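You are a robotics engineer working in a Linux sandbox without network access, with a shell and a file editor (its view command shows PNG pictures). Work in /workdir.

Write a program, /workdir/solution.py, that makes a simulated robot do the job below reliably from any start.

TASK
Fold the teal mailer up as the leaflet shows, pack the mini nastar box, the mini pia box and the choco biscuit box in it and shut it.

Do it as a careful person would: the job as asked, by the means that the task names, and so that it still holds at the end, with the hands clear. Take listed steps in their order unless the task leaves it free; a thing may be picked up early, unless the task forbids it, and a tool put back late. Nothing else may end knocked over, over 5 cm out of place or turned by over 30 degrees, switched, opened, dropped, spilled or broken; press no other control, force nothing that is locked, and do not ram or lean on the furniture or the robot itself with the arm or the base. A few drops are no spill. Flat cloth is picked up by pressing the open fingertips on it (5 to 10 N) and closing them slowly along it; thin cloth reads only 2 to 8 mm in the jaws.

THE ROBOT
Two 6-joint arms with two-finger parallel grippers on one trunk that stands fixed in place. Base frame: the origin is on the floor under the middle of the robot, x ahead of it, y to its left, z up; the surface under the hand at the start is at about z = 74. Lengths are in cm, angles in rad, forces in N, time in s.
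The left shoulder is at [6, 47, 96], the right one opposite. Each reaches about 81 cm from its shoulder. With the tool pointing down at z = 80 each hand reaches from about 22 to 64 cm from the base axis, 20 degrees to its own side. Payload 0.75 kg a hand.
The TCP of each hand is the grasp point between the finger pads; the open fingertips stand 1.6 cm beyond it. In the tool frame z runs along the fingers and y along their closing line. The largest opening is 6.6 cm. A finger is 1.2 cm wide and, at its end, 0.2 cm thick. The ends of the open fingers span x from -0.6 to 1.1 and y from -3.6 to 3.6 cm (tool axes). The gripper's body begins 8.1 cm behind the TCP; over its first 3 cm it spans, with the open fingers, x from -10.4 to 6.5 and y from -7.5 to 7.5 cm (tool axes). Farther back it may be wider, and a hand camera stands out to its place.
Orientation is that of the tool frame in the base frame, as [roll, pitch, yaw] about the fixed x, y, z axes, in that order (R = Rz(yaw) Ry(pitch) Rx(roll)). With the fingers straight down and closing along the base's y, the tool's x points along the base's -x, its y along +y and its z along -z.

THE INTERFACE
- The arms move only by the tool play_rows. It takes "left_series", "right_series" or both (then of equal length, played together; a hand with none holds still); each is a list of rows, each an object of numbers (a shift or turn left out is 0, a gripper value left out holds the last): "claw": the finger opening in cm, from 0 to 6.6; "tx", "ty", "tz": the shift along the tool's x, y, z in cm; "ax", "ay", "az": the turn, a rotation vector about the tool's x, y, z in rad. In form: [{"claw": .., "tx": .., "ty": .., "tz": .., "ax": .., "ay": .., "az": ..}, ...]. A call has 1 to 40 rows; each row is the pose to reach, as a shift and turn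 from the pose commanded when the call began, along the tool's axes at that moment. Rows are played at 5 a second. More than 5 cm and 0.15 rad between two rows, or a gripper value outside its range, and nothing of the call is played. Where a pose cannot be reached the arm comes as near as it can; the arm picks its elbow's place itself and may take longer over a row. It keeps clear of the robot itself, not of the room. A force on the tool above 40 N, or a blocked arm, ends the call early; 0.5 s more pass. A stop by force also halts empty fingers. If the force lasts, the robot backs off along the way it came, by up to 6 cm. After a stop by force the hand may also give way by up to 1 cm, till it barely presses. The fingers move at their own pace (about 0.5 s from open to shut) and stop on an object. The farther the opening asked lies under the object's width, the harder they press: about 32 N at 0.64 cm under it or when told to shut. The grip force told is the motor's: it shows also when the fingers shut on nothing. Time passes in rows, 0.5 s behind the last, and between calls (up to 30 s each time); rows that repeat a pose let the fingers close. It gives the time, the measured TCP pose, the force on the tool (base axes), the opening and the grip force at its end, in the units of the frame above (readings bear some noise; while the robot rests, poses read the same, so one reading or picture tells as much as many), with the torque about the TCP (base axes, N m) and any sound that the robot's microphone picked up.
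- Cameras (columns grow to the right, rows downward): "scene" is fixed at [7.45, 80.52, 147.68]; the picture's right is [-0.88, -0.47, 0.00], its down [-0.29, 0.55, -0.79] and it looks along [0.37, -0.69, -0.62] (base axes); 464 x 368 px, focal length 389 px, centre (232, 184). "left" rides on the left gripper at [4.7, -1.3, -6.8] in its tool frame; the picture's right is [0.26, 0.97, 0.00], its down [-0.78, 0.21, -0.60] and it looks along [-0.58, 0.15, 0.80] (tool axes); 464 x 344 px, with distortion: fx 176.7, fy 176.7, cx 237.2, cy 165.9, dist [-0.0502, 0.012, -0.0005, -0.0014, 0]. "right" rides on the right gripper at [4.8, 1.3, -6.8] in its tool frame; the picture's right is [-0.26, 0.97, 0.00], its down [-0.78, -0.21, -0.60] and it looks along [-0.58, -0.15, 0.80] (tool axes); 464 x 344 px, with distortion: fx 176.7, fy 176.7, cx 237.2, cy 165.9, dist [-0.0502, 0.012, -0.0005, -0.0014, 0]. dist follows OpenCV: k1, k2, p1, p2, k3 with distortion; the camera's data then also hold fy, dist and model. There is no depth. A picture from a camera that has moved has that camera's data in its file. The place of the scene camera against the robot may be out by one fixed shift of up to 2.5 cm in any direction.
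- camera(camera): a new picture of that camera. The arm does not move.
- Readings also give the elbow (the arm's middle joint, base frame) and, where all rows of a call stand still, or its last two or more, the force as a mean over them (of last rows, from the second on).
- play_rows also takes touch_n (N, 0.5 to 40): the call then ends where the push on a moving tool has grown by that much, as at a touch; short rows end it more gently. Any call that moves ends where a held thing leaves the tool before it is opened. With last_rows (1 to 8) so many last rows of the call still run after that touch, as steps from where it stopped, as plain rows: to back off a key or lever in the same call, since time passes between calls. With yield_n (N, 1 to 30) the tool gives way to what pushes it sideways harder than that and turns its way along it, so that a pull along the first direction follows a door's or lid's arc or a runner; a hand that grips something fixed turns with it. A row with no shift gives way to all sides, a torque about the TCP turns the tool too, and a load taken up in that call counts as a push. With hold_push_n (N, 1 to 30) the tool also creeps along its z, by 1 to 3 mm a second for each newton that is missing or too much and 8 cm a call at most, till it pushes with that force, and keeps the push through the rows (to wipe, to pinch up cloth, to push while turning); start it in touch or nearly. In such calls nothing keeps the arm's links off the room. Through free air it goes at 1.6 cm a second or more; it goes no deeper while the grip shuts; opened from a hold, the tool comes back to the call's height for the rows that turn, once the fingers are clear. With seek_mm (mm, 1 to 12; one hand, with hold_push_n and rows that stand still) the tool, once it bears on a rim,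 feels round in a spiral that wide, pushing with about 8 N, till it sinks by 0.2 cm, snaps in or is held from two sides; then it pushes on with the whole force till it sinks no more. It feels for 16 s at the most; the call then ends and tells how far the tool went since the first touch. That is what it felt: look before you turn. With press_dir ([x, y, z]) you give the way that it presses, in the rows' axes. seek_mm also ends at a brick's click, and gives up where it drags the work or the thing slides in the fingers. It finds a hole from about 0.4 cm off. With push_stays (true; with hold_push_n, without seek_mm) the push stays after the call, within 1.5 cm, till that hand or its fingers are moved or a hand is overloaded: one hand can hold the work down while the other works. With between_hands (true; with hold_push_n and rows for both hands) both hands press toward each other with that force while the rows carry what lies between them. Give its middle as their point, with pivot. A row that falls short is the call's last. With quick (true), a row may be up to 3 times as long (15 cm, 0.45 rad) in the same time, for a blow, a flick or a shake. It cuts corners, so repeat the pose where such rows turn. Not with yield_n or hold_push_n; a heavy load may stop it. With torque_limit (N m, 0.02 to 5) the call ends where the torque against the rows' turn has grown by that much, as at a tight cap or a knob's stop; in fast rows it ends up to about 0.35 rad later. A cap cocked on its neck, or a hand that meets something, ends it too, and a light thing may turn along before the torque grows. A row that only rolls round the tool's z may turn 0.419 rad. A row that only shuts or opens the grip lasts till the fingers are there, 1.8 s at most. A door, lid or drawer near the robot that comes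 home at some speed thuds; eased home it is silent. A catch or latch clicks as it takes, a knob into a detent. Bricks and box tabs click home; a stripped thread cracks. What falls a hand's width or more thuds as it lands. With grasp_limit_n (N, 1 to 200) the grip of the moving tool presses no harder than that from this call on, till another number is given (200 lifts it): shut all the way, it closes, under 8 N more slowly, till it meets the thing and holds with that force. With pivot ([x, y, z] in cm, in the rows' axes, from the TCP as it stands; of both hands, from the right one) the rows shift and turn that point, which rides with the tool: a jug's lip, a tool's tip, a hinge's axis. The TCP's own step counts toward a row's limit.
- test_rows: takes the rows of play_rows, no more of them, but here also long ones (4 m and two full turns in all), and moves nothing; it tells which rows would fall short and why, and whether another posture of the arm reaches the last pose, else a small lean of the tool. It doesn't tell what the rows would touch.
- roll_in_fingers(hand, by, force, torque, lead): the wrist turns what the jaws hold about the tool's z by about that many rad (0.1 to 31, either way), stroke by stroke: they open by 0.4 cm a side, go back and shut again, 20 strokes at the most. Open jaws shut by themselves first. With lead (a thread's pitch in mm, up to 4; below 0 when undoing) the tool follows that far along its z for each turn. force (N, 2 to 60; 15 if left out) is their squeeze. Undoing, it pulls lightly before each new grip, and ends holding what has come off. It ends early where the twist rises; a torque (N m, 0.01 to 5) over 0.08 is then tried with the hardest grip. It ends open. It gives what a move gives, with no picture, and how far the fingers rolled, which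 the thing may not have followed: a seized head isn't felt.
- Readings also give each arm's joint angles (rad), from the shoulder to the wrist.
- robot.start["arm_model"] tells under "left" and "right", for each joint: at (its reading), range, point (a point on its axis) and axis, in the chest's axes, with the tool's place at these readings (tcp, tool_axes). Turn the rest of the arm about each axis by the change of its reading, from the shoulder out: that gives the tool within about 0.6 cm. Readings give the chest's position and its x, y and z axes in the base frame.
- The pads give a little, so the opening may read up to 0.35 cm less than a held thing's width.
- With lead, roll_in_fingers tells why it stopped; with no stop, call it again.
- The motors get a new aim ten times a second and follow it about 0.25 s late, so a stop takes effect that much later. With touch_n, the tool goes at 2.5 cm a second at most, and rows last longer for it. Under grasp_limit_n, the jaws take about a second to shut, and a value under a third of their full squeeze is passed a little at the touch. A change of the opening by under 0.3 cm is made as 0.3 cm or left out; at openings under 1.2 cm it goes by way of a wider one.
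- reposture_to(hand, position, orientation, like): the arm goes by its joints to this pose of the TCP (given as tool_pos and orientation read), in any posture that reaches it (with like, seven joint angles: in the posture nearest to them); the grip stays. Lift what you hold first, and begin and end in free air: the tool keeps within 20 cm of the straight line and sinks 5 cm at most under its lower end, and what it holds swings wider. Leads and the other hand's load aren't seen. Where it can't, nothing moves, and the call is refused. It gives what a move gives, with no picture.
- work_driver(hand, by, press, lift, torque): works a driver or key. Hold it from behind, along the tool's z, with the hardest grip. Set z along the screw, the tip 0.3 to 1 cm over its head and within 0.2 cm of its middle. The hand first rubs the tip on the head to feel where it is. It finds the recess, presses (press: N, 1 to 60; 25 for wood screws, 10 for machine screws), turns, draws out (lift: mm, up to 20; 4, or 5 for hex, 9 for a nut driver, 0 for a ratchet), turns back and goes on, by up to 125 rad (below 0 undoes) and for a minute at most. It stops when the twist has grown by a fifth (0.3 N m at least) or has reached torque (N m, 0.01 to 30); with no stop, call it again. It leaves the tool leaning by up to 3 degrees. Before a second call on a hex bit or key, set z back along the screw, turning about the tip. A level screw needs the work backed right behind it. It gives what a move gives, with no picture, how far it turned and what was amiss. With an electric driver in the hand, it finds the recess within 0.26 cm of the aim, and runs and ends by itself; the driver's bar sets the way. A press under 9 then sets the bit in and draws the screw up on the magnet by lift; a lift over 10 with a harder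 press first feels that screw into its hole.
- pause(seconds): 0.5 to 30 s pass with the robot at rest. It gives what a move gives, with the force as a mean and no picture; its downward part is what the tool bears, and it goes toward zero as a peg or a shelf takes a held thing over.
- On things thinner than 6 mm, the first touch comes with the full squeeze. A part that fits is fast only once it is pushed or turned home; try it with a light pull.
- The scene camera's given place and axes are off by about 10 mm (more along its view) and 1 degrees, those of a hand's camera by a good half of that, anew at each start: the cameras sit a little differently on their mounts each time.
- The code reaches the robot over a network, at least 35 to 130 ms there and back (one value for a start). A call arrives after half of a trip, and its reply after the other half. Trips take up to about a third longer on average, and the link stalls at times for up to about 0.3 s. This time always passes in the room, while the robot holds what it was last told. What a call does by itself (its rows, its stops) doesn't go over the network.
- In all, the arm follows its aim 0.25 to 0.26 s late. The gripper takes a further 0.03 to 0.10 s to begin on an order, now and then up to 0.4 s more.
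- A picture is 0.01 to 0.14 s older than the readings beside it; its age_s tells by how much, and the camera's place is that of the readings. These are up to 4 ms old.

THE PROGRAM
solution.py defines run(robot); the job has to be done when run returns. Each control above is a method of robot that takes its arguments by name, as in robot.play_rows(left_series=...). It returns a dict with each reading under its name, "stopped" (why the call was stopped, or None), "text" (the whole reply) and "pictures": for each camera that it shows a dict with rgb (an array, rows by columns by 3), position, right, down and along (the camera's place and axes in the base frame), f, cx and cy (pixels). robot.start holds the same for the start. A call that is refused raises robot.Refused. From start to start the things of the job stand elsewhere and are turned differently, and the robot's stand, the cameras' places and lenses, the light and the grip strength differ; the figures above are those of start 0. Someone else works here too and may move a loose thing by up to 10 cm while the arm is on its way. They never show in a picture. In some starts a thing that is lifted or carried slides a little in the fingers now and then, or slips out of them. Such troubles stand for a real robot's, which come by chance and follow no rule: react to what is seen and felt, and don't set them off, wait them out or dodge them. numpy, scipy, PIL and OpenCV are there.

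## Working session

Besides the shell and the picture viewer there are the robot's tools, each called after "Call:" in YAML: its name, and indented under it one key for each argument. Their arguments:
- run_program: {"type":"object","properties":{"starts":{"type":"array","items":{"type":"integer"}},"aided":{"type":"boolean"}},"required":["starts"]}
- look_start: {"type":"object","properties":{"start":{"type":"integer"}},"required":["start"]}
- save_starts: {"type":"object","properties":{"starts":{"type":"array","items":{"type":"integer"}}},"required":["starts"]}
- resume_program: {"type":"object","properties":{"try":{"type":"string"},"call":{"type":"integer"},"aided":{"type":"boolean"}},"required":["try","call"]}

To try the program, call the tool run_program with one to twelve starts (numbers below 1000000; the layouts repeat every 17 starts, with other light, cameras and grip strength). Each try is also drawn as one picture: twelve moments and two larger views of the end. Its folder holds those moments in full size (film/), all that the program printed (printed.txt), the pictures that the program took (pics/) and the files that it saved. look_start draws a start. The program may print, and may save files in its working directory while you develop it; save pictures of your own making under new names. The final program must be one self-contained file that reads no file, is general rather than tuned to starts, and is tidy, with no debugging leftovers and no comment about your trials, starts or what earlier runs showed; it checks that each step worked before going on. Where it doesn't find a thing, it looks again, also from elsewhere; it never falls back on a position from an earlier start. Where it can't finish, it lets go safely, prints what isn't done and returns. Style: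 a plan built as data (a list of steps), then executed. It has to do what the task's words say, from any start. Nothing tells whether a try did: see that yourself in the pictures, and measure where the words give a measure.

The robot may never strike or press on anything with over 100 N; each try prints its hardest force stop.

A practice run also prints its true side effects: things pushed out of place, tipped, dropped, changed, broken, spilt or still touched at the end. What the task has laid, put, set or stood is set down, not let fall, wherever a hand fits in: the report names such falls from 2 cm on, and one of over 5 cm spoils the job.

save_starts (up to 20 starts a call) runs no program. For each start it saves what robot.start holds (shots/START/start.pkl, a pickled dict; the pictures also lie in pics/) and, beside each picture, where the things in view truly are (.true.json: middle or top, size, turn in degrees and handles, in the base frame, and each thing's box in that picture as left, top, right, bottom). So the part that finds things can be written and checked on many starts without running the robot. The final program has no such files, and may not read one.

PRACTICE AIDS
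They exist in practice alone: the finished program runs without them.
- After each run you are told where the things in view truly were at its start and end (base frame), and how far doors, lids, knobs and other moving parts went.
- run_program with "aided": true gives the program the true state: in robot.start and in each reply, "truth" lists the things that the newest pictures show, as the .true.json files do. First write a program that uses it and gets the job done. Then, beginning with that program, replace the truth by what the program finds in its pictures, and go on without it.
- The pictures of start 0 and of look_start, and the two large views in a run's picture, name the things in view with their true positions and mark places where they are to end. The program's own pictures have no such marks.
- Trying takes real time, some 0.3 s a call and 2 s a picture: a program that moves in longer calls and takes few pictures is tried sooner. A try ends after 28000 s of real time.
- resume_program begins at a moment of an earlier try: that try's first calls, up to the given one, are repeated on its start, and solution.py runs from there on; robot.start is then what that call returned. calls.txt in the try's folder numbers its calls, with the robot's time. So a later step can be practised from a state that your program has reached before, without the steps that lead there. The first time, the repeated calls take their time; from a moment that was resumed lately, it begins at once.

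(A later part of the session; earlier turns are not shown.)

View /workdir/m.png

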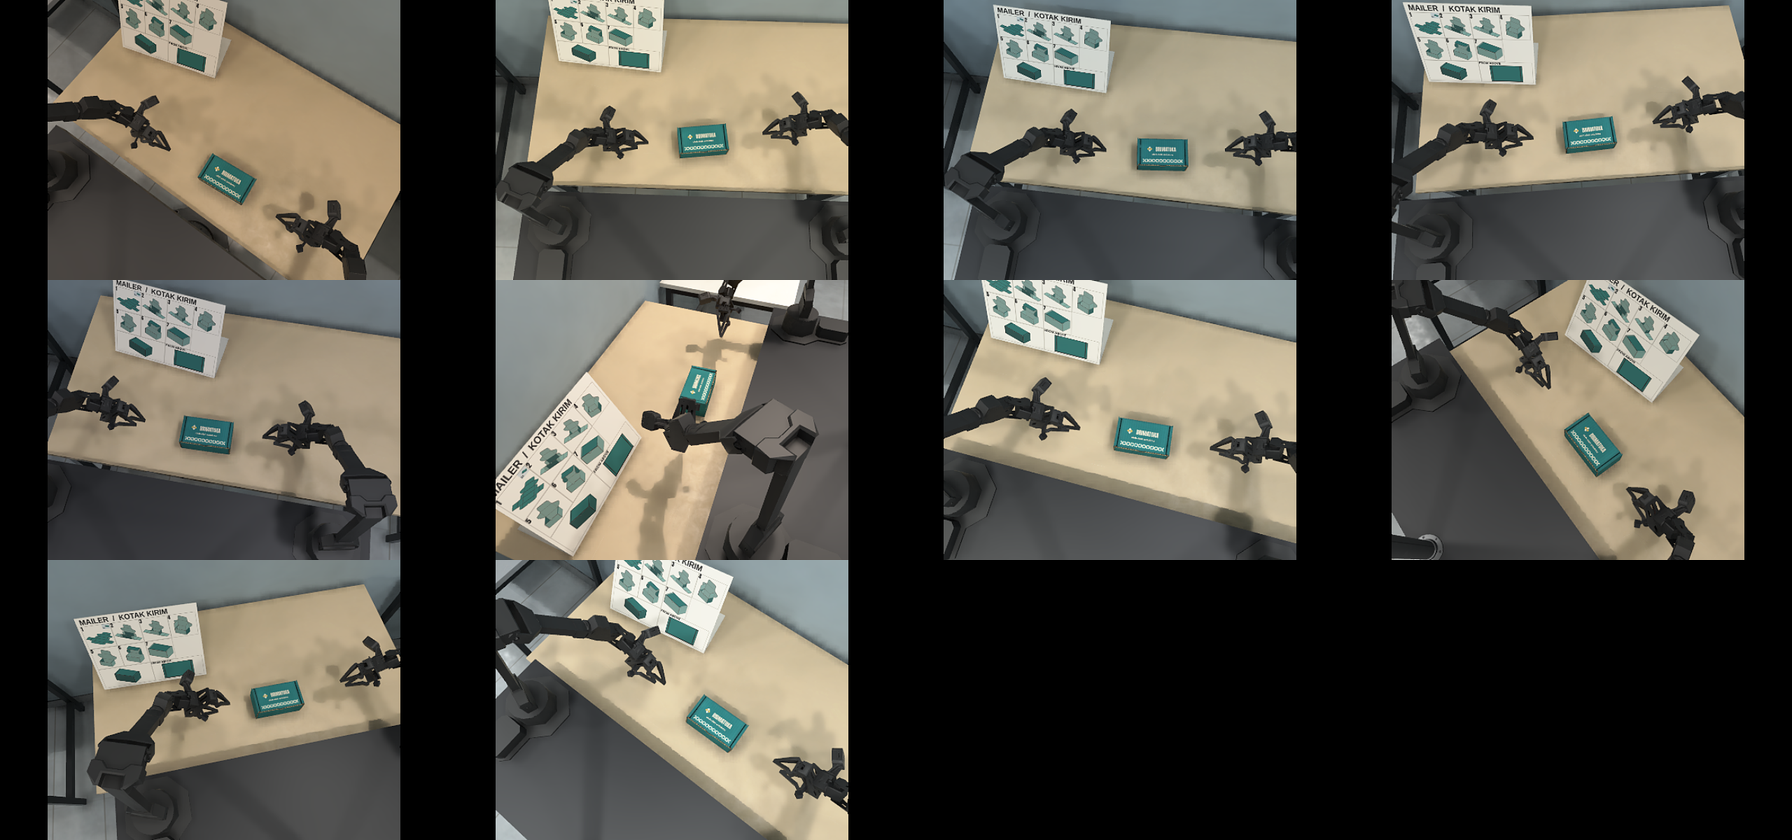

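```bash
cd /workdir && cat src/handle.py src/bench.py | grep -v '#DEV'
```

```text
BLANK_PLACES = [(37.3, y, yaw) for y in (-1, -3, -5, -7, -9, -11) for yaw in (-90, -95)]
BOX_PLACES = [(37.3, -1, -90), (36.5, -2, -90), (35.7, -2.5, -90), (35, -3, -90), (35, -3, -85)]
ROOM = [mirrored([(31, -15), (31, 16)]), mirrored([(20, 16), (20, 31)])]     # the hands come low within this
ELBOW_ROOM = [mirrored([(44, 0), (44, 9), (36, 11), (30, 14), (12, 14.5)])]     # and the arms within this
FLAT_SPOTS = [(0, 0), (0, 25)] + mirrored([(20, 0), (13, 0), (6, -9), (6, 8.5), (10.6, 8.5), (10.5, 17), (5, 17)])
FINGERS = [rectangle(4, 9.6)]
GRIP_HEIGHT = 0.85
GOOD_GRIP, TOUCH = 8, 7.5      # N with which a good is held, and at which a sinking hand stops


class Handling:
    """The moves that shift the blank and carry the goods."""

    def choose_workplaces(self):
        """The handiest places clear of the leaflet: for the flat blank, and for the box once its long walls stand."""
        obstacles = grown(self.bench.fixtures & (MAP_X > 40), 1.5)

        def best(poses, outlines):
            return np.array(min(poses, key=lambda pose: (footprint(outlines, [pose]) & obstacles).sum()), float)

        return best(BLANK_PLACES, BLANK), best(BOX_PLACES, ELBOW_ROOM)

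    @property
    def workplace(self):
        return self.workplaces[int(min(self.box.angles['front'], self.box.angles['back']) > 70)]

    def route(self):
        """Poses through which the blank gets to the workplace, clear of the leaflet and of as many goods as may be."""
        start, obstacles, goods = self.box.pose, grown(self.bench.fixtures & (MAP_X > 40), 1.5), grown(self.bench.goods(), 1.5)
        way = self.workplace - start
        way[2] = wrap(way[2])

        def bent(dx, dy):
            return [start + f * way + np.sin(np.pi * f) * np.array([dx, dy, 0]) for f in np.linspace(0, 1, 11)]

        def cost(bend):
            swept = footprint(BLANK, bent(*bend))
            return 50 * (swept & obstacles).sum() + (swept & goods).sum() + 8 * np.hypot(*bend)

        return bent(*min(product((0, -3, 3), (0, -4, 4, -8, 8)), key=cost))

    def room(self):
        """The cells where no good may lie."""
        return footprint(ROOM, self.workplaces) | grown(footprint(BLANK, self.route()), 2)

    def in_the_way(self):
        room = self.room()
        return [name for name, place in self.bench.places.items()
                if place is None or (footprint([rectangle(*GOODS[name])], [place]) & room).any()]

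    def has_room(self):
        return not self.in_the_way()

    def lies_square(self, slack=1.0):
        return (np.abs(wrap(self.box.pose - self.workplace)) < slack * np.array([0.8, 1.1, 2.6])).all()

    def is_flat(self):
        return all(abs(angle) < 8 for angle in self.box.angles.values())

    def drag_spots(self, hand):
        """Where a hand may press on the mailer to slide it."""
        if self.is_flat():
            return [(u, v, CARD + 0.25) for u, v in FLAT_SPOTS]
        if self.is_locked(hand):
            return [(SIDE[hand] * 8.3, -1.2, WALL_H + 0.5)] if self.box.angles['lid'] < 5 else []
        return [(SIDE[hand] * 14.5, 0, CARD + 0.25)] if self.box.angles[hand + ' outer'] < 10 else []

    def drag(self):
        """Press on the mailer with both hands and slide it along its route, as far as they reach."""
        poses, flat = np.array(self.route()), self.is_flat()

        def on(hand, spot, pose):
            frame = Mailer(*Mailer(*pose).world(spot)[:2], MIDDLE.pose[2] if flat else pose[2], self.box.z)
            return frame.side_aim(hand, (0, 0, spot[2]), 0, 60, 90, 0, centred=True)

        def options(hand, margin):
            for spot in self.drag_spots(hand):
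                aims = [on(hand, spot, pose) for pose in poses]
                within = [self.rig.arms[hand].can(aim.but(9 * UP), aim, margin=margin) for aim in aims]
                yield spot, np.array([aim.p for aim in aims]), np.array(within)

        def merit(pair):
            (_, left, left_can), (_, right, right_can) = pair
            count = np.cumprod(left_can & right_can & (left[:, 1] - right[:, 1] > 13)).sum()
            return count, min(np.linalg.norm(left[0] - right[0]), 30) - 0.1 * (left[:, 0] + right[:, 0]).max()

        for margin in range(1 + self.extra, -1, -1):
            pair = max(product(*(options(hand, margin) for hand in HANDS)), key=merit, default=None)
            count = merit(pair)[0] if pair else 0
            if count >= 3:
                break
        else:
            raise Trouble('the hands cannot slide the mailer')
        spots, before = {hand: option[0] for hand, option in zip(HANDS, pair)}, self.box.pose.copy()
        for hand in HANDS:
            self.park(hand)
        self.inspect('right', shift=0.2)
        if np.abs(self.box.pose - before).max() > 2:
            return
        for hand in HANDS:
            self.press(hand, on(hand, spots[hand], poses[0]), 11)
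        length = max(np.linalg.norm(np.diff(path[:count], axis=0), axis=1).sum() for _, path, _ in pair)
        way = [lookup(dict(enumerate(poses)), k) for k in np.linspace(0, count - 1, int(length / 0.7) + 4)]
        aims = {hand: [on(hand, spots[hand], pose) for pose in way + way[-1:] * 2] for hand in HANDS}
        self.rig.together({hand: [b.but(push=4 * unit(b.p - a.p + 1e-6 * UP) * [1, 1, 0] - 11 * UP)
                                  for a, b in zip(course, course[1:])] for hand, course in aims.items()})
        self.box.pose = np.array([*way[-1][:2], wrap(way[-1][2])])
        for hand in HANDS:
            self.leave(hand, up=8)
            self.park(hand)
        self.inspect('right', shift=1.5)

    def grip_at(self, place, height, lean, claw=0.0):
        """The aim that has a good at this place between the fingers, the tool leaning along the good."""
        return Mailer(*place, self.box.z).aim((0, 0, height), heading(0, 90 - lean), (0, 1, 0), claw, (1, 0, 0), centred=True)

    def hands_for(self, place):
        return HANDS if place[1] > self.workplace[1] else HANDS[::-1]

    def grips(self, hand, place):
        """The ways (turned place, lean) in which the hand can take a good there, the most upright first."""
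        for lean, turn in product((0, -6, 6, -12, 12, -24), (0, 180)):
            aim = self.grip_at(np.add(place, (0, 0, turn)), GRIP_HEIGHT, lean)
            if self.rig.arms[hand].can(aim.but(8 * UP), aim, margin=1.5 + self.extra):
                yield np.add(place, (0, 0, turn)), lean

    def is_handy(self, place):
        """Whether a good at this place can be taken with the tool upright."""
        return any(lean == 0 for _, lean in islice(self.grips(self.hands_for(place)[0], place), 1))

    def note_goods(self, names, views):
        """Bring the places of these goods up to date, as far as the views show them."""
        places = self.bench.places
        for name in names:
            found = self.bench.find(name, views, near=places[name])
            places[name] = places[name] if found is None else found

    def sight(self, name, hand):
        """Look at a good and its neighbours with a hand's camera. Returns how far from its expected place it lies."""
        view, places, before = self.picture(hand), self.bench.places, self.bench.places[name]
        self.belief.place(view)
        self.note_goods([other for other, place in places.items()
                         if other != name and place is not None and np.hypot(*(place - before)[:2]) < 25], [view])
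        place = places[name] = self.bench.find(name, [view], near=before)
        return np.full(3, np.inf) if place is None else wrap(place - before, 180)

    def sightings(self, name):
        """Where a good may lie: where it was last seen, then wherever it shows as the hands look over the table."""
        if self.bench.places[name] is not None:
            yield self.bench.places[name]
        for pose in SEARCH * 2:
            for view in self.tour(MIDDLE, [pose]):
                self.belief.place(view)
                place = self.bench.find(name, [view])
                if place is not None:
                    for hand in HANDS:
                        self.retire(hand)
                    yield place

    def locate(self, name):
        """Find a good and look at it from above. Returns the hand above it."""
        places = self.bench.places
        for place in self.sightings(name):
            places[name] = place
            for _ in range(3):
                hand = self.hands_for(places[name])[0]
                grip = next(self.grips(hand, places[name]), None)
                aim = grip and self.grip_at(grip[0], GRIP_HEIGHT, grip[1], OPEN).but(11 * UP)
                self.rig.swing(hand, aim if aim and self.rig.arms[hand].can(aim) else self.overlook(hand, places[name]))
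                if np.hypot(*self.sight(name, hand)[:2]) < 2:
                    return hand
                if places[name] is None:
                    break
                if self.hands_for(places[name])[0] != hand:
                    self.retire(hand)
        raise Trouble(f'the {name} was not found')

    def fingertips_on(self, hand, place, height, claw):
        """An aim for pressing on a spot, the fingers side by side as the robot sees them, leaning as need be."""
        for lean, turn in product((0, 12, 24, 36), (0, 180)):
            toward = unit([*(self.rig.arms[hand].points[1][:2] - place[:2]), 0])
            if place[0] < 30:
                toward = np.array([1.0, 0, 0])
            aim = Mailer(0, 0, 0, self.box.z).aim((*place[:2], height), UP * cosd(lean) + toward * sind(lean),
                                                  np.cross(toward, UP), claw, toward * cosd(turn), centred=True)
            if self.rig.arms[hand].can(aim.but(6 * UP), aim, margin=1.5 + self.extra):
                return aim
        raise Trouble(f'the {hand} hand cannot reach {place[:2].round()}')

    def overlook(self, hand, place):
        return self.fingertips_on(hand, place, GOOD_HEIGHT + 8, OPEN)

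    def is_free(self, name, hand, place):
        """Whether the fingers can get round a good at that place."""
        others = self.bench.goods(but=name) | footprint(BLANK[:1] if self.locked else BLANK, [self.box.pose]) * bool(self.locked)
        return not (footprint(FINGERS, [place]) & others).any() and any(self.grips(hand, place))

    def slide(self, hand, name):
        """Press on a good that cannot be taken where it lies, and slide it to where it can."""
        place, outline = self.bench.places[name], [rectangle(*GOODS[name])]
        obstacles = self.bench.goods(but=name) | footprint(BLANK[:1] if self.locked else BLANK, [self.box.pose])
        obstacles = grown(obstacles, 0.7) | self.bench.fixtures & (MAP_X > 40)
        shifts = [length * heading(azimuth, 0) for length in (3, 5, 8, 12) for azimuth in range(0, 360, 30)]
        shifts.sort(key=lambda d: (footprint(outline, [place + d * f for f in (0.5, 1)]) & obstacles).sum() // 4)
        shift = next((d for d in shifts if all(self.is_free(name, hand, place + d * f) for f in (0.7, 1))), None)
        if shift is None:
            raise Trouble(f'the {name} cannot be taken')
        rig, aim = self.rig, self.fingertips_on(hand, place, GOOD_HEIGHT, 3)
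        self.reach(hand, aim.but(0.6 * UP), up=6)
        rig.lower(hand, aim.p[2] - 0.6, TOUCH)
        push = 0.0
        for _ in range(round(np.linalg.norm(shift))):
            push += 0.6 * (TOUCH + 1 - rig.bearing(hand))
            rig.go(hand, rig.arms[hand].aim.but(unit(shift), push=3 * unit(shift) - push * UP))
        self.leave(hand, up=6)
        self.bench.places[name] = place + shift

    def take(self, hand, name, aim):
        """Check from close above that the good lies at the aim, and grip it lightly."""
        rig, arm = self.rig, self.rig.arms[hand]
        self.reach(hand, aim.but(2.5 * UP, claw=OPEN), up=5)
        rig.trim(hand)
        error = self.sight(name, hand)
        if (np.abs(error) > (1.3, 1.3, 12)).any():
            raise Trouble(f'the {name} has been moved')
        rig.go(hand, arm.aim.but([*error[:2], -0.5]), step=0.6)
        if rig.lower(hand, aim.p[2], TOUCH + self.extra) > 0.3:
            raise Trouble(f'a finger met something beside the {name}')
        rig.grip(hand, 0, limit=GOOD_GRIP, rest=6)
        if abs(arm.width - GOODS[name][1] + 0.2) > 0.5:
            raise Trouble(f'the fingers have missed the {name}')

    def carry(self, name, course, most_lean):
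        """Take a good and set it down at the end of the course, a list of (place, height of the fingertips).

        course is a function of the hand that gives such lists, the best first."""
        hand = self.locate(name)
        for _ in range(3):
            if not self.is_free(name, hand, self.bench.places[name]):
                self.slide(hand, name)
                hand = self.locate(name)
        rig, arm, places = self.rig, self.rig.arms[hand], self.bench.places
        grips = [(place, lean) for place, lean in self.grips(hand, places[name]) if abs(lean) <= most_lean]
        for stations, (place, lean), turn in ((c, g, t) for c in course(hand) for g in grips for t in (0, 180)):
            first = self.grip_at(place, GRIP_HEIGHT, lean)
            aims = [self.grip_at(np.add(station, (0, 0, turn)), height, lean) for station, height in stations]
            if abs(wrap(stations[0][0][2] + turn - place[2])) < 135 and arm.can(first.but(3 * UP), *aims, margin=1.5):
                break
        else:
            raise Trouble(f'there is no way to carry the {name}')
        self.take(hand, name, first)
        width, rig.loaded = arm.width, True
        try:
            rig.go(hand, first.but(3 * UP), *aims[:-1], step=2)
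            rig.trim(hand)
            if rig.lower(hand, aims[-1].p[2], TOUCH + self.extra) > 0.8:
                raise Trouble(f'the {name} met something on its way down')
        except Slipped:
            places[name] = np.array([*arm.aim.p[:2], place[2]])
            raise
        except Trouble:
            high = max(aim.p[2] for aim in aims) * UP
            rig.go(hand, *[aim.but(high - aim.p * UP, claw=0) for aim in (arm.aim, first)], first)
            raise
        finally:
            rig.loaded = False
        rig.grip(hand, width + 0.6, limit=GOOD_GRIP)
        places[name] = stations[-1][0]
        self.leave(hand, up=1.3)
        for claw in (4.3, width + 0.6):     # this frees fingers that are wedged between the box's walls
            rig.grip(hand, claw, limit=GOOD_GRIP)
        self.leave(hand, up=max(0, self.box.z + 10.3 - arm.aim.p[2]))
        rig.grip(hand, OPEN, rest=0)
        return hand

    def put_aside(self, name):
        """Carry a good to the nearest free place from which it is easily taken."""
        def course(hand):
            here, spots = self.bench.places[name], []
            taken = np.float32(self.room() | self.bench.fixtures | self.bench.unseen | grown(self.bench.goods(but=name), 2))
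            near = np.hypot(*(np.array([MAP_X, MAP_Y]).T - self.rig.arms[hand].points[1][:2]).T) < 56
            for yaw in range(0, 180, 30):
                covered = cv2.filter2D(taken, -1, stencil([rectangle(*np.add(GOODS[name], 2.4))], yaw, 8))
                free = (covered < 0.5) & near & (MAP_X % 2 == 0) & (MAP_Y % 2 == 0) & (MAP_X > 27)
                spots += [np.array([x, y, yaw]) for x, y in zip(MAP_X[free], MAP_Y[free])]
            spots.sort(key=lambda spot: np.hypot(*(spot - here)[:2]) + abs(wrap(spot[2] - here[2], 180)) / 30)
            return ([(spot, GRIP_HEIGHT + 3), (spot, GRIP_HEIGHT + 0.1)] for spot in spots[:60] if self.is_handy(spot))

        self.retire(OTHER[self.hands_for(self.bench.places[name])[0]])
        hand = self.carry(name, course, 24)
        self.locate(name)
        self.retire(hand)

    def clear_away(self):
        """Put aside the goods that are in the way, the farthest first."""
        for name in GOODS:
            if self.bench.places[name] is None:
                self.retire(self.locate(name))
        for name in sorted(self.in_the_way(), key=lambda name: -self.bench.places[name][0]):
            self.put_aside(name)

    def pack(self, name):
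        """Lay a good in the box, on those that are in it."""
        box, level = self.box, CARD + GOOD_HEIGHT * len(self.packed)

        def course(hand):
            return [[(np.array([*box.world((SIDE[hand] * u, 0, 0))[:2], box.pose[2]]), height) for u, height in
                     ((23, 4), (17, 10.3), (0, 10.3), (0, max(2.45, level + GRIP_HEIGHT + 0.2)))]]

        if self.extra and self.look_inside('right', name, level):
            return
        if self.bench.places[name] is not None and not self.is_handy(self.bench.places[name]):
            self.put_aside(name)
            for hand in HANDS:
                self.park(hand)
        self.look_inside(self.carry(name, course, 12), name, level)

    def look_inside(self, hand, name, level):
        """Look into the box from above, and note the good as packed if it lies there."""
        box = self.box
        self.rig.swing(hand, box.side_aim(hand, (SIDE[hand] * 2.5, -1, 12), 0, 78, 90, OPEN, centred=True))
        view = self.picture(hand)
        self.belief.doubt(0.7, 2)
        self.belief.absorb(view)
        place = self.bench.find(name, [view], level, near=box.pose, radius=4)
        if place is not None and (np.abs(box.local([*place[:2], 0])[:2]) < (5, 3.5)).all():
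            self.packed.append(name)
            self.bench.places[name] = None
        self.park(hand)
        self.inspect(hand)
        return name in self.packed

    def is_packed(self, name):
        return name in self.packed


# The table and the goods. Colours are told by their hue against that of the table.
NASTAR, PIA, CHOCO = 'mini nastar box', 'mini pia box', 'choco biscuit box'
GOODS = {NASTAR: (11.0, 5.0), PIA: (10.5, 5.2), CHOCO: (10.0, 4.8)}
GOOD_HEIGHT = 1.6


def rectangle(length, width):
    return np.array([(-1, -1), (1, -1), (1, 1), (-1, 1)]) * [length / 2, width / 2]


def footprint(outlines, poses):
    """The cells of the map that the outlines cover at any of the poses."""
    cells = np.zeros(MAP_X.shape, np.uint8)
    for x, y, yaw in poses:
        R = rot(UP * np.radians(yaw))[:2, :2]
        for outline in outlines:
            corners = (np.array(outline) @ R.T + [x - MAP_X[0, 0], y - MAP_Y[0, 0]]) / CELL
            cv2.fillConvexPoly(cells, np.int32(16 * corners[:, ::-1]), 1, shift=4)
    return cells > 0


def grown(cells, margin):
    return cv2.distanceTransform(np.uint8(~cells), cv2.DIST_L2, 3) * CELL <= margin


def hues(view):
    return np.log((view.rgb[..., [0, 2]] + 8) / (view.rgb[..., 1:2] + 8))


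class Bench:
    """Finds the goods and the free part of the table."""

    def __init__(self, views, box):
        self.box = box
        samples = {view.hand: [] for view in views}
        for view in views:
            _, _, pixels, normals, kinds = view.expected_edges(Shape(box))
            column, row = np.int32(np.clip((pixels + 5 * normals)[kinds == STEP], 0, view.size - 1)).T
            samples[view.hand] += list(hues(view)[row, column][view.rgb[row, column, 0] > 70])
        every = sum(samples.values(), [])
        self.table_hue = {hand: np.median(found if len(found) > 30 else every, axis=0) for hand, found in samples.items()}
        kinds = [self.sort(view) for view in views]
        bare = sum(v.top_down(k['table'] | k['card'], box.z) for v, k in zip(views, kinds))
        seen = sum(v.top_down(~k['robot'], box.z) for v, k in zip(views, kinds))
        self.places = {name: self.find(name, views) for name in GOODS}
        taken = (bare < 0.45 * seen) & (seen > 0.5) & ~grown(self.goods(), 2.5)
        taken = cv2.morphologyEx(np.uint8(taken), cv2.MORPH_OPEN, np.ones((3, 3)))
        self.fixtures = cv2.morphologyEx(taken, cv2.MORPH_CLOSE, np.ones((13, 13))) > 0
        self.unseen = seen < 0.5

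    def goods(self, but=None):
        """The cells that the goods cover."""
        cells = np.zeros(MAP_X.shape, bool)
        for name, place in self.places.items():
            if place is not None and name != but:
                cells |= footprint([rectangle(*GOODS[name])], [place])
        return cells

    def sort(self, view):
        """Masks of what the pixels show."""
        hue = hues(view)
        red, blue = (hue - self.table_hue[view.hand]).transpose(2, 0, 1)
        robot = (view.rgb.max(axis=2) < 85) & (np.abs(hue).max(axis=2) < 0.13) & (red < -0.02)
        table = np.hypot(np.where(red < 0, 0.6 * red, red), blue) < 0.05
        return {'robot': robot, 'table': table, 'card': view.teal > 0.12,
                NASTAR: (blue < -0.2) & (red < 0.15), PIA: (red > 0.1) & (blue > 0.15),
                CHOCO: (red > 0.02) & (red < 0.4) & (np.abs(blue) < 0.12) & ~table}

    def find(self, name, views, height=0.0, near=None, radius=15):
        """The place (x, y, yaw) of a good that lies at this height over the table, or None."""
        kinds, outline, z = [self.sort(view) for view in views], rectangle(*GOODS[name]), self.box.z + height
        foreign = [np.any([k[other] for other in ('table', 'card', NASTAR, PIA) if other != name], axis=0) for k in kinds]
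        evidence = sum(v.top_down(k[name] - 0.5 * f, z + GOOD_HEIGHT) for v, k, f in zip(views, kinds, foreign))
        evidence /= np.maximum(1, sum(v.top_down(~k['robot'], z + GOOD_HEIGHT) for v, k in zip(views, kinds)))
        evidence[MAP_X < STAND[0]] = 0
        if near is not None:
            evidence[np.hypot(MAP_X - near[0], MAP_Y - near[1]) > radius + 6] = 0
        area, *place = best_place(evidence, [outline], range(0, 180, 6), 7)
        corners = np.array([(u, v, w) for u, v in outline for w in (0, GOOD_HEIGHT)])
        middle = np.array([*place[:2], z])
        sights = [(v, np.where(f, -1, np.where(k[name], 1, 0.7 * ~k['robot'])), k[name]) for v, k, f in zip(views, kinds, foreign)
                  if v.within(v.project(middle)) and (middle - v.p) @ v.R[:, 2] > 8 and unit(v.p - middle)[2] > sind(24)]
        if area < 7 or not sights:
            return None

        def silhouette(view, pose):
            hull = cv2.convexHull(np.int32(16 * view.project(Mailer(*pose, z).world(corners)).clip(-2e3, 2e3)))
            return cv2.fillConvexPoly(np.zeros(view.card.shape, np.uint8), hull, 1, shift=4) > 0, cv2.contourArea(hull) / 256

        def misfit(pose):
            return -sum(weight[silhouette(view, pose)[0]].sum() for view, weight, _ in sights)

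        simplex = np.array(place) + np.vstack([np.zeros(3), np.diag([0.7, 0.7, 6])])
        place = minimize(misfit, place, method='Nelder-Mead', options={'initial_simplex': simplex, 'xatol': 0.05, 'fatol': 5}).x
        for view, weight, own in sights:
            mask, full = silhouette(view, place)
            if weight[mask].sum() > 0.6 * full and own[mask].sum() > 0.22 * full:
                return place
        return None
```

Call:
run_program:
  starts: [126,127,128,129,130,131,132,133,134,135,136,137]

```text
start 126: the program ran to its end; ended at 1542 s after 724 calls; force stops 0; side effects: none; picture: runs/089_start126/film.png
truly, at the start (base frame, cm): teal mailer middle [34.8, -7.7, 74.1], turned -125.0 degrees; mini nastar box middle [36.2, 24.7, 74.8], turned -43.0 degrees; teal mailer inside top [35.2, -7.9, 74.3], turned -125.0 degrees; mini pia box middle [23.2, -38.7, 74.8], turned 88.0 degrees; choco biscuit box middle [30.5, -43.7, 74.8], turned -87.0 degrees; teal mailer front wall middle [27.9, -2.7, 74.1], turned to -0.0 degrees (shut 90.0, open 0.0); teal mailer left front ear middle [34.2, 5.9, 74.1], turned to -0.0 degrees (shut 90.0, open 0.0); teal mailer left outer wall middle [42.1, 2.5, 74.1], turned to -0.0 degrees (shut 90.0, open 0.0); teal mailer right front ear middle [21.8, -11.5, 74.1], turned to -0.0 degrees (shut 90.0, open 0.0); teal mailer right lid wing middle [42.5, -25.9, 74.1], turned to 0.0 degrees (shut 90.0, open 0.0); teal mailer right back ear middle [35.5, -21.2, 74.1], turned to 0.0 degrees (shut 90.0, open 0.0); teal mailer left wall top middle [44.4, 5.7, 74.1], turned to 0.0 degrees (shut 90.0, open 0.0); teal mailer right inner wall middle [23.0, -24.3, 74.1], turned to 0.0 degrees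 (shut 90.0, open 0.0); teal mailer right wall top middle [25.3, -21.1, 74.1], turned to 0.0 degrees (shut 90.0, open 0.0); teal mailer back wall middle [41.8, -12.7, 74.1], turned to -0.0 degrees (shut 90.0, open 0.0); teal mailer right outer wall middle [27.6, -17.9, 74.1], turned to -0.0 degrees (shut 90.0, open 0.0)
truly, at the end (base frame, cm): teal mailer middle [38.3, -3.5, 74.1], turned -87.0 degrees; mini pia box middle [38.4, -3.3, 76.7], turned 92.0 degrees; teal mailer right wall top middle [38.7, -12.0, 81.4], turned to 93.6 degrees (shut 90.0, open 0.0); teal mailer left wall top middle [37.9, 5.0, 81.4], turned to 94.2 degrees (shut 90.0, open 0.0); teal mailer right outer wall middle [38.7, -12.4, 77.8], turned to 89.6 degrees (shut 90.0, open 0.0); teal mailer left outer wall middle [37.9, 5.3, 77.8], turned to 89.7 degrees (shut 90.0, open 0.0); teal mailer right lid wing middle [38.9, -11.1, 78.6], turned to 93.4 degrees (shut 90.0, open 0.0); teal mailer left inner wall middle [37.9, 4.6, 77.8], turned to 85.2 degrees (shut 90.0, open 0.0); teal mailer left lid wing middle [38.2, 3.9, 78.6], turned to 95.7 degrees (shut 90.0, open 0.0); teal mailer lid middle [38.3, -3.5, 81.3], turned to 91.3 degrees (shut 90.0, open 0.0); teal mailer tuck flap middle [33.7, -3.8, 77.8], turned to 88.4 degrees (shut 90.0, open 0.0); teal mailer front wall middle [33.4, -3.8, 77.8], turned to 89.3 degrees (shut 90.0, open 0.0); teal mailer back wall middle [43.1, -3.3, 77.8], turned to 91.0 degrees (shut 90.0, open 0.0); leaflet middle [65.7, 28.6, 87.3], turned -93.0 degrees
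truly, parts that move: teal mailer front wall turns from 90 (shut) to 0 (open) degrees: -0 at the start, -0 to 150.8 on the way, 89.3 at the end; teal mailer left front ear turns from 90 (shut) to 0 (open) degrees: -0 at the start, -36.9 to 162.5 on the way, 89.9 at the end; teal mailer left outer wall turns from 90 (shut) to 0 (open) degrees: -0 at the start, -0 to 90.4 on the way, 89.7 at the end; teal mailer right front ear turns from 90 (shut) to 0 (open) degrees: -0 at the start, -36.9 to 163.5 on the way, 89.4 at the end; teal mailer right lid wing turns from 90 (shut) to 0 (open) degrees: 0 at the start, -20.3 to 163.3 on the way, 93.4 at the end; teal mailer right back ear turns from 90 (shut) to 0 (open) degrees: 0 at the start, -74.1 to 159.5 on the way, 89.4 at the end; teal mailer left wall top turns from 90 (shut) to 0 (open) degrees: 0 at the start, -0.1 to 99.2 on the way, 94.2 at the end; teal mailer right inner wall turns from 90 (shut) to 0 (open) degrees: 0 at the start, 0 to 110.5 on the way, 85.9 at the end
The mailer is folded, packed and shut.

start 127: the program ran to its end; ended at 1530 s after 719 calls; force stops 0; side effects: none; picture: runs/089_start127/film.png
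truly, at the start (base frame, cm): teal mailer middle [41.4, -25.1, 74.1], turned 18.0 degrees; mini nastar box middle [47.4, 26.8, 74.8], turned -14.0 degrees; teal mailer inside top [41.3, -24.7, 74.3], turned 18.0 degrees; mini pia box middle [35.8, -47.8, 74.8], turned -49.0 degrees; choco biscuit box middle [65.7, -31.0, 74.8], turned -67.0 degrees; teal mailer tuck flap middle [33.7, -1.3, 74.1], turned to -0.0 degrees (shut 90.0, open 0.0); teal mailer left front ear middle [33.9, -36.3, 74.1], turned to -0.0 degrees (shut 90.0, open 0.0); teal mailer left outer wall middle [29.5, -28.9, 74.1], turned to -0.0 degrees (shut 90.0, open 0.0); teal mailer left wall top middle [25.7, -30.2, 74.1], turned to -0.0 degrees (shut 90.0, open 0.0); teal mailer lid middle [36.1, -9.0, 74.1], turned to -0.0 degrees (shut 90.0, open 0.0); teal mailer front wall middle [44.0, -33.2, 74.1], turned to -0.0 degrees (shut 90.0, open 0.0); teal mailer left lid wing middle [26.3, -12.3, 74.1], turned to 0.0 degrees (shut 90.0, open 0.0); teal mailer left inner wall middle [22.0, -31.4, 74.1], turned to -0.0 degrees (shut 90.0, open 0.0); teal mailer left back ear middle [28.7, -20.4, 74.1], turned to 0.0 degrees (shut 90.0, open 0.0); teal mailer right lid wing middle [46.0, -5.9, 74.1], turned to 0.0 degrees (shut 90.0, open 0.0); teal mailer back wall middle [38.7, -16.9, 74.1], turned to -0.0 degrees (shut 90.0, open 0.0)
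truly, at the end (base frame, cm): teal mailer middle [37.8, -2.6, 74.1], turned -86.0 degrees; mini pia box middle [37.8, -2.8, 76.7], turned -88.0 degrees; teal mailer left wall top middle [37.2, 5.9, 81.4], turned to 94.5 degrees (shut 90.0, open 0.0); teal mailer right wall top middle [38.4, -11.1, 81.4], turned to 93.4 degrees (shut 90.0, open 0.0); teal mailer left outer wall middle [37.2, 6.2, 77.8], turned to 89.6 degrees (shut 90.0, open 0.0); teal mailer right outer wall middle [38.4, -11.5, 77.8], turned to 89.6 degrees (shut 90.0, open 0.0); teal mailer left inner wall middle [37.2, 5.5, 77.8], turned to 85.0 degrees (shut 90.0, open 0.0); teal mailer left lid wing middle [37.5, 4.7, 78.6], turned to 97.4 degrees (shut 90.0, open 0.0); teal mailer right lid wing middle [38.6, -10.1, 78.6], turned to 94.1 degrees (shut 90.0, open 0.0); teal mailer lid middle [37.8, -2.6, 81.2], turned to 91.5 degrees (shut 90.0, open 0.0); teal mailer tuck flap middle [33.1, -2.9, 77.7], turned to 88.2 degrees (shut 90.0, open 0.0); teal mailer front wall middle [32.8, -3.0, 77.8], turned to 89.3 degrees (shut 90.0, open 0.0); teal mailer back wall middle [42.6, -2.3, 77.8], turned to 91.0 degrees (shut 90.0, open 0.0); leaflet middle [71.8, 29.7, 87.3], turned -97.0 degrees
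truly, parts that move: teal mailer tuck flap turns from 90 (shut) to 0 (open) degrees: -0 at the start, -0 to 137.3 on the way, 88.2 at the end; teal mailer left front ear turns from 90 (shut) to 0 (open) degrees: -0 at the start, -27.8 to 161.3 on the way, 89.5 at the end; teal mailer left outer wall turns from 90 (shut) to 0 (open) degrees: -0 at the start, -0 to 90.5 on the way, 89.6 at the end; teal mailer left wall top turns from 90 (shut) to 0 (open) degrees: -0 at the start, -0.1 to 98.9 on the way, 94.5 at the end; teal mailer lid turns from 90 (shut) to 0 (open) degrees: -0 at the start, -71.9 to 91.5 on the way, 91.5 at the end; teal mailer front wall turns from 90 (shut) to 0 (open) degrees: -0 at the start, -0 to 148.6 on the way, 89.3 at the end; teal mailer left lid wing turns from 90 (shut) to 0 (open) degrees: 0 at the start, 0 to 166.6 on the way, 97.4 at the end; teal mailer left inner wall turns from 90 (shut) to 0 (open) degrees: -0 at the start, -0 to 110.4 on the way, 85 at the end
The mailer is folded, packed and shut.

start 128: the program ran to its end; ended at 1623 s after 764 calls; force stops 0; side effects: none; picture: runs/089_start128/film.png
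truly, at the start (base frame, cm): teal mailer middle [29.7, 7.7, 74.1], turned -119.0 degrees; mini nastar box middle [31.2, 35.2, 74.8], turned 50.0 degrees; teal mailer inside top [30.0, 7.5, 74.3], turned -119.0 degrees; mini pia box middle [54.7, -19.9, 74.8], turned -30.0 degrees; choco biscuit box middle [29.5, -32.3, 74.8], turned -44.0 degrees; teal mailer left outer wall middle [35.7, 18.7, 74.1], turned to -0.0 degrees (shut 90.0, open 0.0); teal mailer left back ear middle [42.2, 13.0, 74.1], turned to 0.0 degrees (shut 90.0, open 0.0); teal mailer left wall top middle [37.7, 22.2, 74.1], turned to 0.0 degrees (shut 90.0, open 0.0); teal mailer left inner wall middle [39.5, 25.6, 74.1], turned to 0.0 degrees (shut 90.0, open 0.0); teal mailer right lid wing middle [39.4, -9.5, 74.1], turned to 0.0 degrees (shut 90.0, open 0.0); teal mailer left front ear middle [27.5, 21.1, 74.1], turned to -0.0 degrees (shut 90.0, open 0.0); teal mailer back wall middle [37.2, 3.6, 74.1], turned to -0.0 degrees (shut 90.0, open 0.0); teal mailer left lid wing middle [49.4, 8.7, 74.1], turned to 0.0 degrees (shut 90.0, open 0.0); teal mailer right back ear middle [31.9, -5.6, 74.1], turned to 0.0 degrees (shut 90.0, open 0.0); teal mailer front wall middle [22.2, 11.9, 74.1], turned to -0.0 degrees (shut 90.0, open 0.0); teal mailer lid middle [44.5, -0.4, 74.1], turned to -0.0 degrees (shut 90.0, open 0.0)
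truly, at the end (base frame, cm): teal mailer left wall top middle [37.3, 6.3, 81.4], turned to 94.3 degrees (shut 90.0, open 0.0); teal mailer right wall top middle [37.5, -10.7, 81.4], turned to 93.8 degrees (shut 90.0, open 0.0); teal mailer left outer wall middle [37.3, 6.6, 77.8], turned to 89.7 degrees (shut 90.0, open 0.0); teal mailer right outer wall middle [37.5, -11.1, 77.8], turned to 89.6 degrees (shut 90.0, open 0.0); teal mailer left inner wall middle [37.3, 5.9, 77.8], turned to 85.1 degrees (shut 90.0, open 0.0); teal mailer left lid wing middle [37.6, 5.1, 78.6], turned to 97.7 degrees (shut 90.0, open 0.0); teal mailer right inner wall middle [37.5, -10.4, 77.8], turned to 85.7 degrees (shut 90.0, open 0.0); teal mailer right lid wing middle [37.7, -9.7, 78.6], turned to 95.2 degrees (shut 90.0, open 0.0); teal mailer lid middle [37.4, -2.2, 81.2], turned to 91.4 degrees (shut 90.0, open 0.0); teal mailer tuck flap middle [32.7, -2.2, 77.7], turned to 88.2 degrees (shut 90.0, open 0.0); teal mailer front wall middle [32.4, -2.3, 77.8], turned to 89.3 degrees (shut 90.0, open 0.0); teal mailer back wall middle [42.2, -2.2, 77.8], turned to 91.0 degrees (shut 90.0, open 0.0); leaflet middle [76.7, 34.3, 87.3], turned -90.0 degrees
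truly, parts that move: teal mailer left outer wall turns from 90 (shut) to 0 (open) degrees: -0 at the start, -0.1 to 90.5 on the way, 89.7 at the end; teal mailer left back ear turns from 90 (shut) to 0 (open) degrees: 0 at the start, -72.5 to 160.1 on the way, 89.8 at the end; teal mailer left wall top turns from 90 (shut) to 0 (open) degrees: 0 at the start, -0.1 to 98.6 on the way, 94.3 at the end; teal mailer left inner wall turns from 90 (shut) to 0 (open) degrees: 0 at the start, 0 to 110.3 on the way, 85.1 at the end; teal mailer right lid wing turns from 90 (shut) to 0 (open) degrees: 0 at the start, -22.1 to 162.4 on the way, 95.2 at the end; teal mailer left front ear turns from 90 (shut) to 0 (open) degrees: -0 at the start, -39.3 to 160.9 on the way, 89.8 at the end; teal mailer back wall turns from 90 (shut) to 0 (open) degrees: -0 at the start, -0 to 102.5 on the way, 91 at the end; teal mailer left lid wing turns from 90 (shut) to 0 (open) degrees: 0 at the start, 0 to 166 on the way, 97.7 at the end
The mailer is folded, packed and shut.

start 129: the program ran to its end; ended at 1444 s after 672 calls; force stops 0; side effects: none; picture: runs/089_start129/film.png
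truly, at the start (base frame, cm): teal mailer middle [40.1, -15.9, 74.1], turned -116.0 degrees; mini nastar box middle [29.1, 17.3, 74.8], turned -6.0 degrees; teal mailer inside top [40.5, -16.1, 74.3], turned -116.0 degrees; mini pia box middle [31.8, -48.4, 74.8], turned -160.0 degrees; choco biscuit box middle [44.0, -36.9, 74.8], turned -17.0 degrees; teal mailer left front ear middle [37.2, -2.7, 74.1], turned to -0.0 degrees (shut 90.0, open 0.0); teal mailer front wall middle [32.5, -12.2, 74.1], turned to 0.0 degrees (shut 90.0, open 0.0); teal mailer right inner wall middle [31.3, -34.3, 74.1], turned to -0.0 degrees (shut 90.0, open 0.0); teal mailer left outer wall middle [45.6, -4.6, 74.1], turned to 0.0 degrees (shut 90.0, open 0.0); teal mailer right front ear middle [27.9, -21.9, 74.1], turned to -0.0 degrees (shut 90.0, open 0.0); teal mailer right wall top middle [33.0, -30.8, 74.1], turned to -0.0 degrees (shut 90.0, open 0.0); teal mailer left wall top middle [47.3, -1.1, 74.1], turned to -0.0 degrees (shut 90.0, open 0.0); teal mailer right outer wall middle [34.7, -27.2, 74.1], turned to 0.0 degrees (shut 90.0, open 0.0); teal mailer left inner wall middle [49.0, 2.5, 74.1], turned to -0.0 degrees (shut 90.0, open 0.0); teal mailer right back ear middle [43.1, -29.1, 74.1], turned to 0.0 degrees (shut 90.0, open 0.0); teal mailer left back ear middle [52.3, -9.9, 74.1], turned to 0.0 degrees (shut 90.0, open 0.0)
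truly, at the end (base frame, cm): mini nastar box middle [38.6, -2.5, 75.1], turned 86.0 degrees; mini pia box middle [38.7, -2.6, 76.7], turned -96.0 degrees; teal mailer right wall top middle [37.9, -11.4, 81.4], turned to 93.6 degrees (shut 90.0, open 0.0); teal mailer left wall top middle [39.3, 5.6, 81.4], turned to 94.3 degrees (shut 90.0, open 0.0); teal mailer right outer wall middle [37.9, -11.7, 77.8], turned to 89.6 degrees (shut 90.0, open 0.0); teal mailer left outer wall middle [39.3, 5.9, 77.8], turned to 89.7 degrees (shut 90.0, open 0.0); teal mailer left inner wall middle [39.2, 5.2, 77.8], turned to 85.1 degrees (shut 90.0, open 0.0); teal mailer right lid wing middle [38.2, -10.3, 78.6], turned to 96.3 degrees (shut 90.0, open 0.0); teal mailer left lid wing middle [39.4, 4.4, 78.6], turned to 97.4 degrees (shut 90.0, open 0.0); teal mailer lid middle [38.6, -2.9, 81.2], turned to 91.4 degrees (shut 90.0, open 0.0); teal mailer tuck flap middle [33.9, -2.5, 77.7], turned to 88.3 degrees (shut 90.0, open 0.0); teal mailer front wall middle [33.6, -2.5, 77.8], turned to 89.3 degrees (shut 90.0, open 0.0); leaflet middle [71.0, 28.1, 87.3], turned -85.0 degrees
truly, parts that move: teal mailer left front ear turns from 90 (shut) to 0 (open) degrees: -0 at the start, -42.9 to 161.3 on the way, 89.7 at the end; teal mailer front wall turns from 90 (shut) to 0 (open) degrees: 0 at the start, 0 to 152.3 on the way, 89.3 at the end; teal mailer right inner wall turns from 90 (shut) to 0 (open) degrees: -0 at the start, -0 to 110.2 on the way, 85.8 at the end; teal mailer left outer wall turns from 90 (shut) to 0 (open) degrees: 0 at the start, -0.1 to 90.6 on the way, 89.7 at the end; teal mailer right front ear turns from 90 (shut) to 0 (open) degrees: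 -0 at the start, -42.9 to 159.5 on the way, 89.4 at the end; teal mailer right wall top turns from 90 (shut) to 0 (open) degrees: -0 at the start, -0.1 to 99.2 on the way, 93.6 at the end; teal mailer left wall top turns from 90 (shut) to 0 (open) degrees: -0 at the start, -0 to 98.1 on the way, 94.3 at the end; teal mailer right outer wall turns from 90 (shut) to 0 (open) degrees: 0 at the start, 0 to 90.4 on the way, 89.6 at the end
In the move clear_away, the load has slipped.
The mailer is folded, packed and shut.

start 130: the program ran to its end; ended at 1687 s after 799 calls; force stops 0; side effects: none; picture: runs/089_start130/film.png
truly, at the start (base frame, cm): teal mailer middle [34.3, -12.2, 74.1], turned -89.0 degrees; mini nastar box middle [23.0, 33.0, 74.8], turned 139.0 degrees; teal mailer inside top [34.7, -12.2, 74.3], turned -89.0 degrees; mini pia box middle [38.1, -44.8, 74.8], turned -52.0 degrees; choco biscuit box middle [47.6, -32.3, 74.8], turned 16.0 degrees; teal mailer left wall top middle [34.1, 4.3, 74.1], turned to 0.0 degrees (shut 90.0, open 0.0); teal mailer left outer wall middle [34.2, 0.3, 74.1], turned to -0.0 degrees (shut 90.0, open 0.0); teal mailer left inner wall middle [34.1, 8.2, 74.1], turned to 0.0 degrees (shut 90.0, open 0.0); teal mailer left back ear middle [42.6, -1.4, 74.1], turned to 0.0 degrees (shut 90.0, open 0.0); teal mailer left front ear middle [25.8, -1.7, 74.1], turned to -0.0 degrees (shut 90.0, open 0.0); teal mailer left lid wing middle [51.0, -1.6, 74.1], turned to 0.0 degrees (shut 90.0, open 0.0); teal mailer back wall middle [42.9, -12.1, 74.1], turned to -0.0 degrees (shut 90.0, open 0.0); teal mailer front wall middle [25.8, -12.3, 74.1], turned to -0.0 degrees (shut 90.0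, open 0.0); teal mailer lid middle [51.3, -12.0, 74.1], turned to -0.0 degrees (shut 90.0, open 0.0); teal mailer right inner wall middle [34.6, -32.6, 74.1], turned to 0.0 degrees (shut 90.0, open 0.0); teal mailer right wall top middle [34.5, -28.7, 74.1], turned to 0.0 degrees (shut 90.0, open 0.0)
truly, at the end (base frame, cm): teal mailer middle [37.7, -3.9, 74.1], turned -83.0 degrees; teal mailer left wall top middle [36.7, 4.6, 81.4], turned to 94.7 degrees (shut 90.0, open 0.0); teal mailer right wall top middle [38.7, -12.3, 81.4], turned to 93.7 degrees (shut 90.0, open 0.0); teal mailer left outer wall middle [36.6, 4.9, 77.8], turned to 89.6 degrees (shut 90.0, open 0.0); teal mailer right outer wall middle [38.8, -12.7, 77.8], turned to 89.6 degrees (shut 90.0, open 0.0); teal mailer left inner wall middle [36.7, 4.2, 77.8], turned to 84.7 degrees (shut 90.0, open 0.0); teal mailer left lid wing middle [37.1, 3.5, 78.6], turned to 95.8 degrees (shut 90.0, open 0.0); teal mailer right lid wing middle [38.9, -11.3, 78.6], turned to 94.0 degrees (shut 90.0, open 0.0); teal mailer lid middle [37.7, -3.9, 81.2], turned to 91.4 degrees (shut 90.0, open 0.0); teal mailer tuck flap middle [33.1, -4.4, 77.7], turned to 88.2 degrees (shut 90.0, open 0.0); teal mailer front wall middle [32.8, -4.5, 77.8], turned to 89.3 degrees (shut 90.0, open 0.0); leaflet middle [67.7, 20.2, 87.3], turned -88.0 degrees
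truly, parts that move: teal mailer left wall top turns from 90 (shut) to 0 (open) degrees: 0 at the start, -0.1 to 98.4 on the way, 94.7 at the end; teal mailer left outer wall turns from 90 (shut) to 0 (open) degrees: -0 at the start, -0 to 90.5 on the way, 89.6 at the end; teal mailer left inner wall turns from 90 (shut) to 0 (open) degrees: 0 at the start, 0 to 111 on the way, 84.7 at the end; teal mailer left back ear turns from 90 (shut) to 0 (open) degrees: 0 at the start, -64.9 to 159 on the way, 89.9 at the end; teal mailer left front ear turns from 90 (shut) to 0 (open) degrees: -0 at the start, -28.5 to 159.2 on the way, 89.4 at the end; teal mailer left lid wing turns from 90 (shut) to 0 (open) degrees: 0 at the start, 0 to 164.3 on the way, 95.8 at the end; teal mailer back wall turns from 90 (shut) to 0 (open) degrees: -0 at the start, -0 to 95.7 on the way, 91 at the end; teal mailer front wall turns from 90 (shut) to 0 (open) degrees: -0 at the start, -0 to 149 on the way, 89.3 at the end
In the move pack, the choco biscuit box has been moved.
The mailer is folded, packed and shut.

start 131: the program ran to its end; ended at 1647 s after 795 calls; force stops 0; side effects: none; picture: runs/089_start131/film.png
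truly, at the start (base frame, cm): teal mailer middle [25.3, -4.9, 74.1], turned -96.0 degrees; mini nastar box middle [22.8, 33.2, 74.8], turned 78.0 degrees; teal mailer inside top [25.7, -4.9, 74.3], turned -96.0 degrees; mini pia box middle [33.4, -32.1, 74.8], turned 169.0 degrees; choco biscuit box middle [50.4, -26.5, 74.8], turned -123.0 degrees; teal mailer right lid wing middle [40.9, -17.0, 74.1], turned to 0.0 degrees (shut 90.0, open 0.0); teal mailer right back ear middle [32.5, -16.4, 74.1], turned to 0.0 degrees (shut 90.0, open 0.0); teal mailer right inner wall middle [23.1, -25.1, 74.1], turned to 0.0 degrees (shut 90.0, open 0.0); teal mailer right wall top middle [23.5, -21.2, 74.1], turned to 0.0 degrees (shut 90.0, open 0.0); teal mailer right outer wall middle [23.9, -17.3, 74.1], turned to -0.0 degrees (shut 90.0, open 0.0); teal mailer left outer wall middle [26.7, 7.6, 74.1], turned to -0.0 degrees (shut 90.0, open 0.0); teal mailer left back ear middle [34.9, 4.8, 74.1], turned to 0.0 degrees (shut 90.0, open 0.0); teal mailer left wall top middle [27.2, 11.5, 74.1], turned to 0.0 degrees (shut 90.0, open 0.0); teal mailer back wall middle [33.9, -5.8, 74.1], turned to -0.0 degrees (shut 90.0, open 0.0); teal mailer left front ear middle [18.2, 6.7, 74.1], turned to -0.0 degrees (shut 90.0, open 0.0); teal mailer left inner wall middle [27.6, 15.4, 74.1], turned to 0.0 degrees (shut 90.0, open 0.0)
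truly, at the end (base frame, cm): teal mailer middle [37.9, -2.4, 74.2], turned -85.0 degrees; mini pia box middle [38.0, -2.7, 76.7], turned 93.0 degrees; teal mailer right wall top middle [38.6, -10.9, 81.4], turned to 93.3 degrees (shut 90.0, open 0.0); teal mailer left wall top middle [37.2, 6.1, 81.4], turned to 94.8 degrees (shut 90.0, open 0.0); teal mailer right outer wall middle [38.7, -11.2, 77.8], turned to 89.6 degrees (shut 90.0, open 0.0); teal mailer left outer wall middle [37.2, 6.4, 77.8], turned to 89.6 degrees (shut 90.0, open 0.0); teal mailer right lid wing middle [38.8, -9.8, 78.6], turned to 94.7 degrees (shut 90.0, open 0.0); teal mailer left inner wall middle [37.2, 5.7, 77.8], turned to 84.6 degrees (shut 90.0, open 0.0); teal mailer left lid wing middle [37.6, 4.9, 78.6], turned to 98.4 degrees (shut 90.0, open 0.0); teal mailer lid middle [37.9, -2.4, 81.2], turned to 91.4 degrees (shut 90.0, open 0.0); teal mailer tuck flap middle [33.3, -2.8, 77.7], turned to 88.2 degrees (shut 90.0, open 0.0); teal mailer front wall middle [33.0, -2.8, 77.8], turned to 89.3 degrees (shut 90.0, open 0.0); teal mailer back wall middle [42.7, -2.0, 77.8], turned to 91.0 degrees (shut 90.0, open 0.0); leaflet middle [68.1, 34.2, 87.3], turned -71.0 degrees
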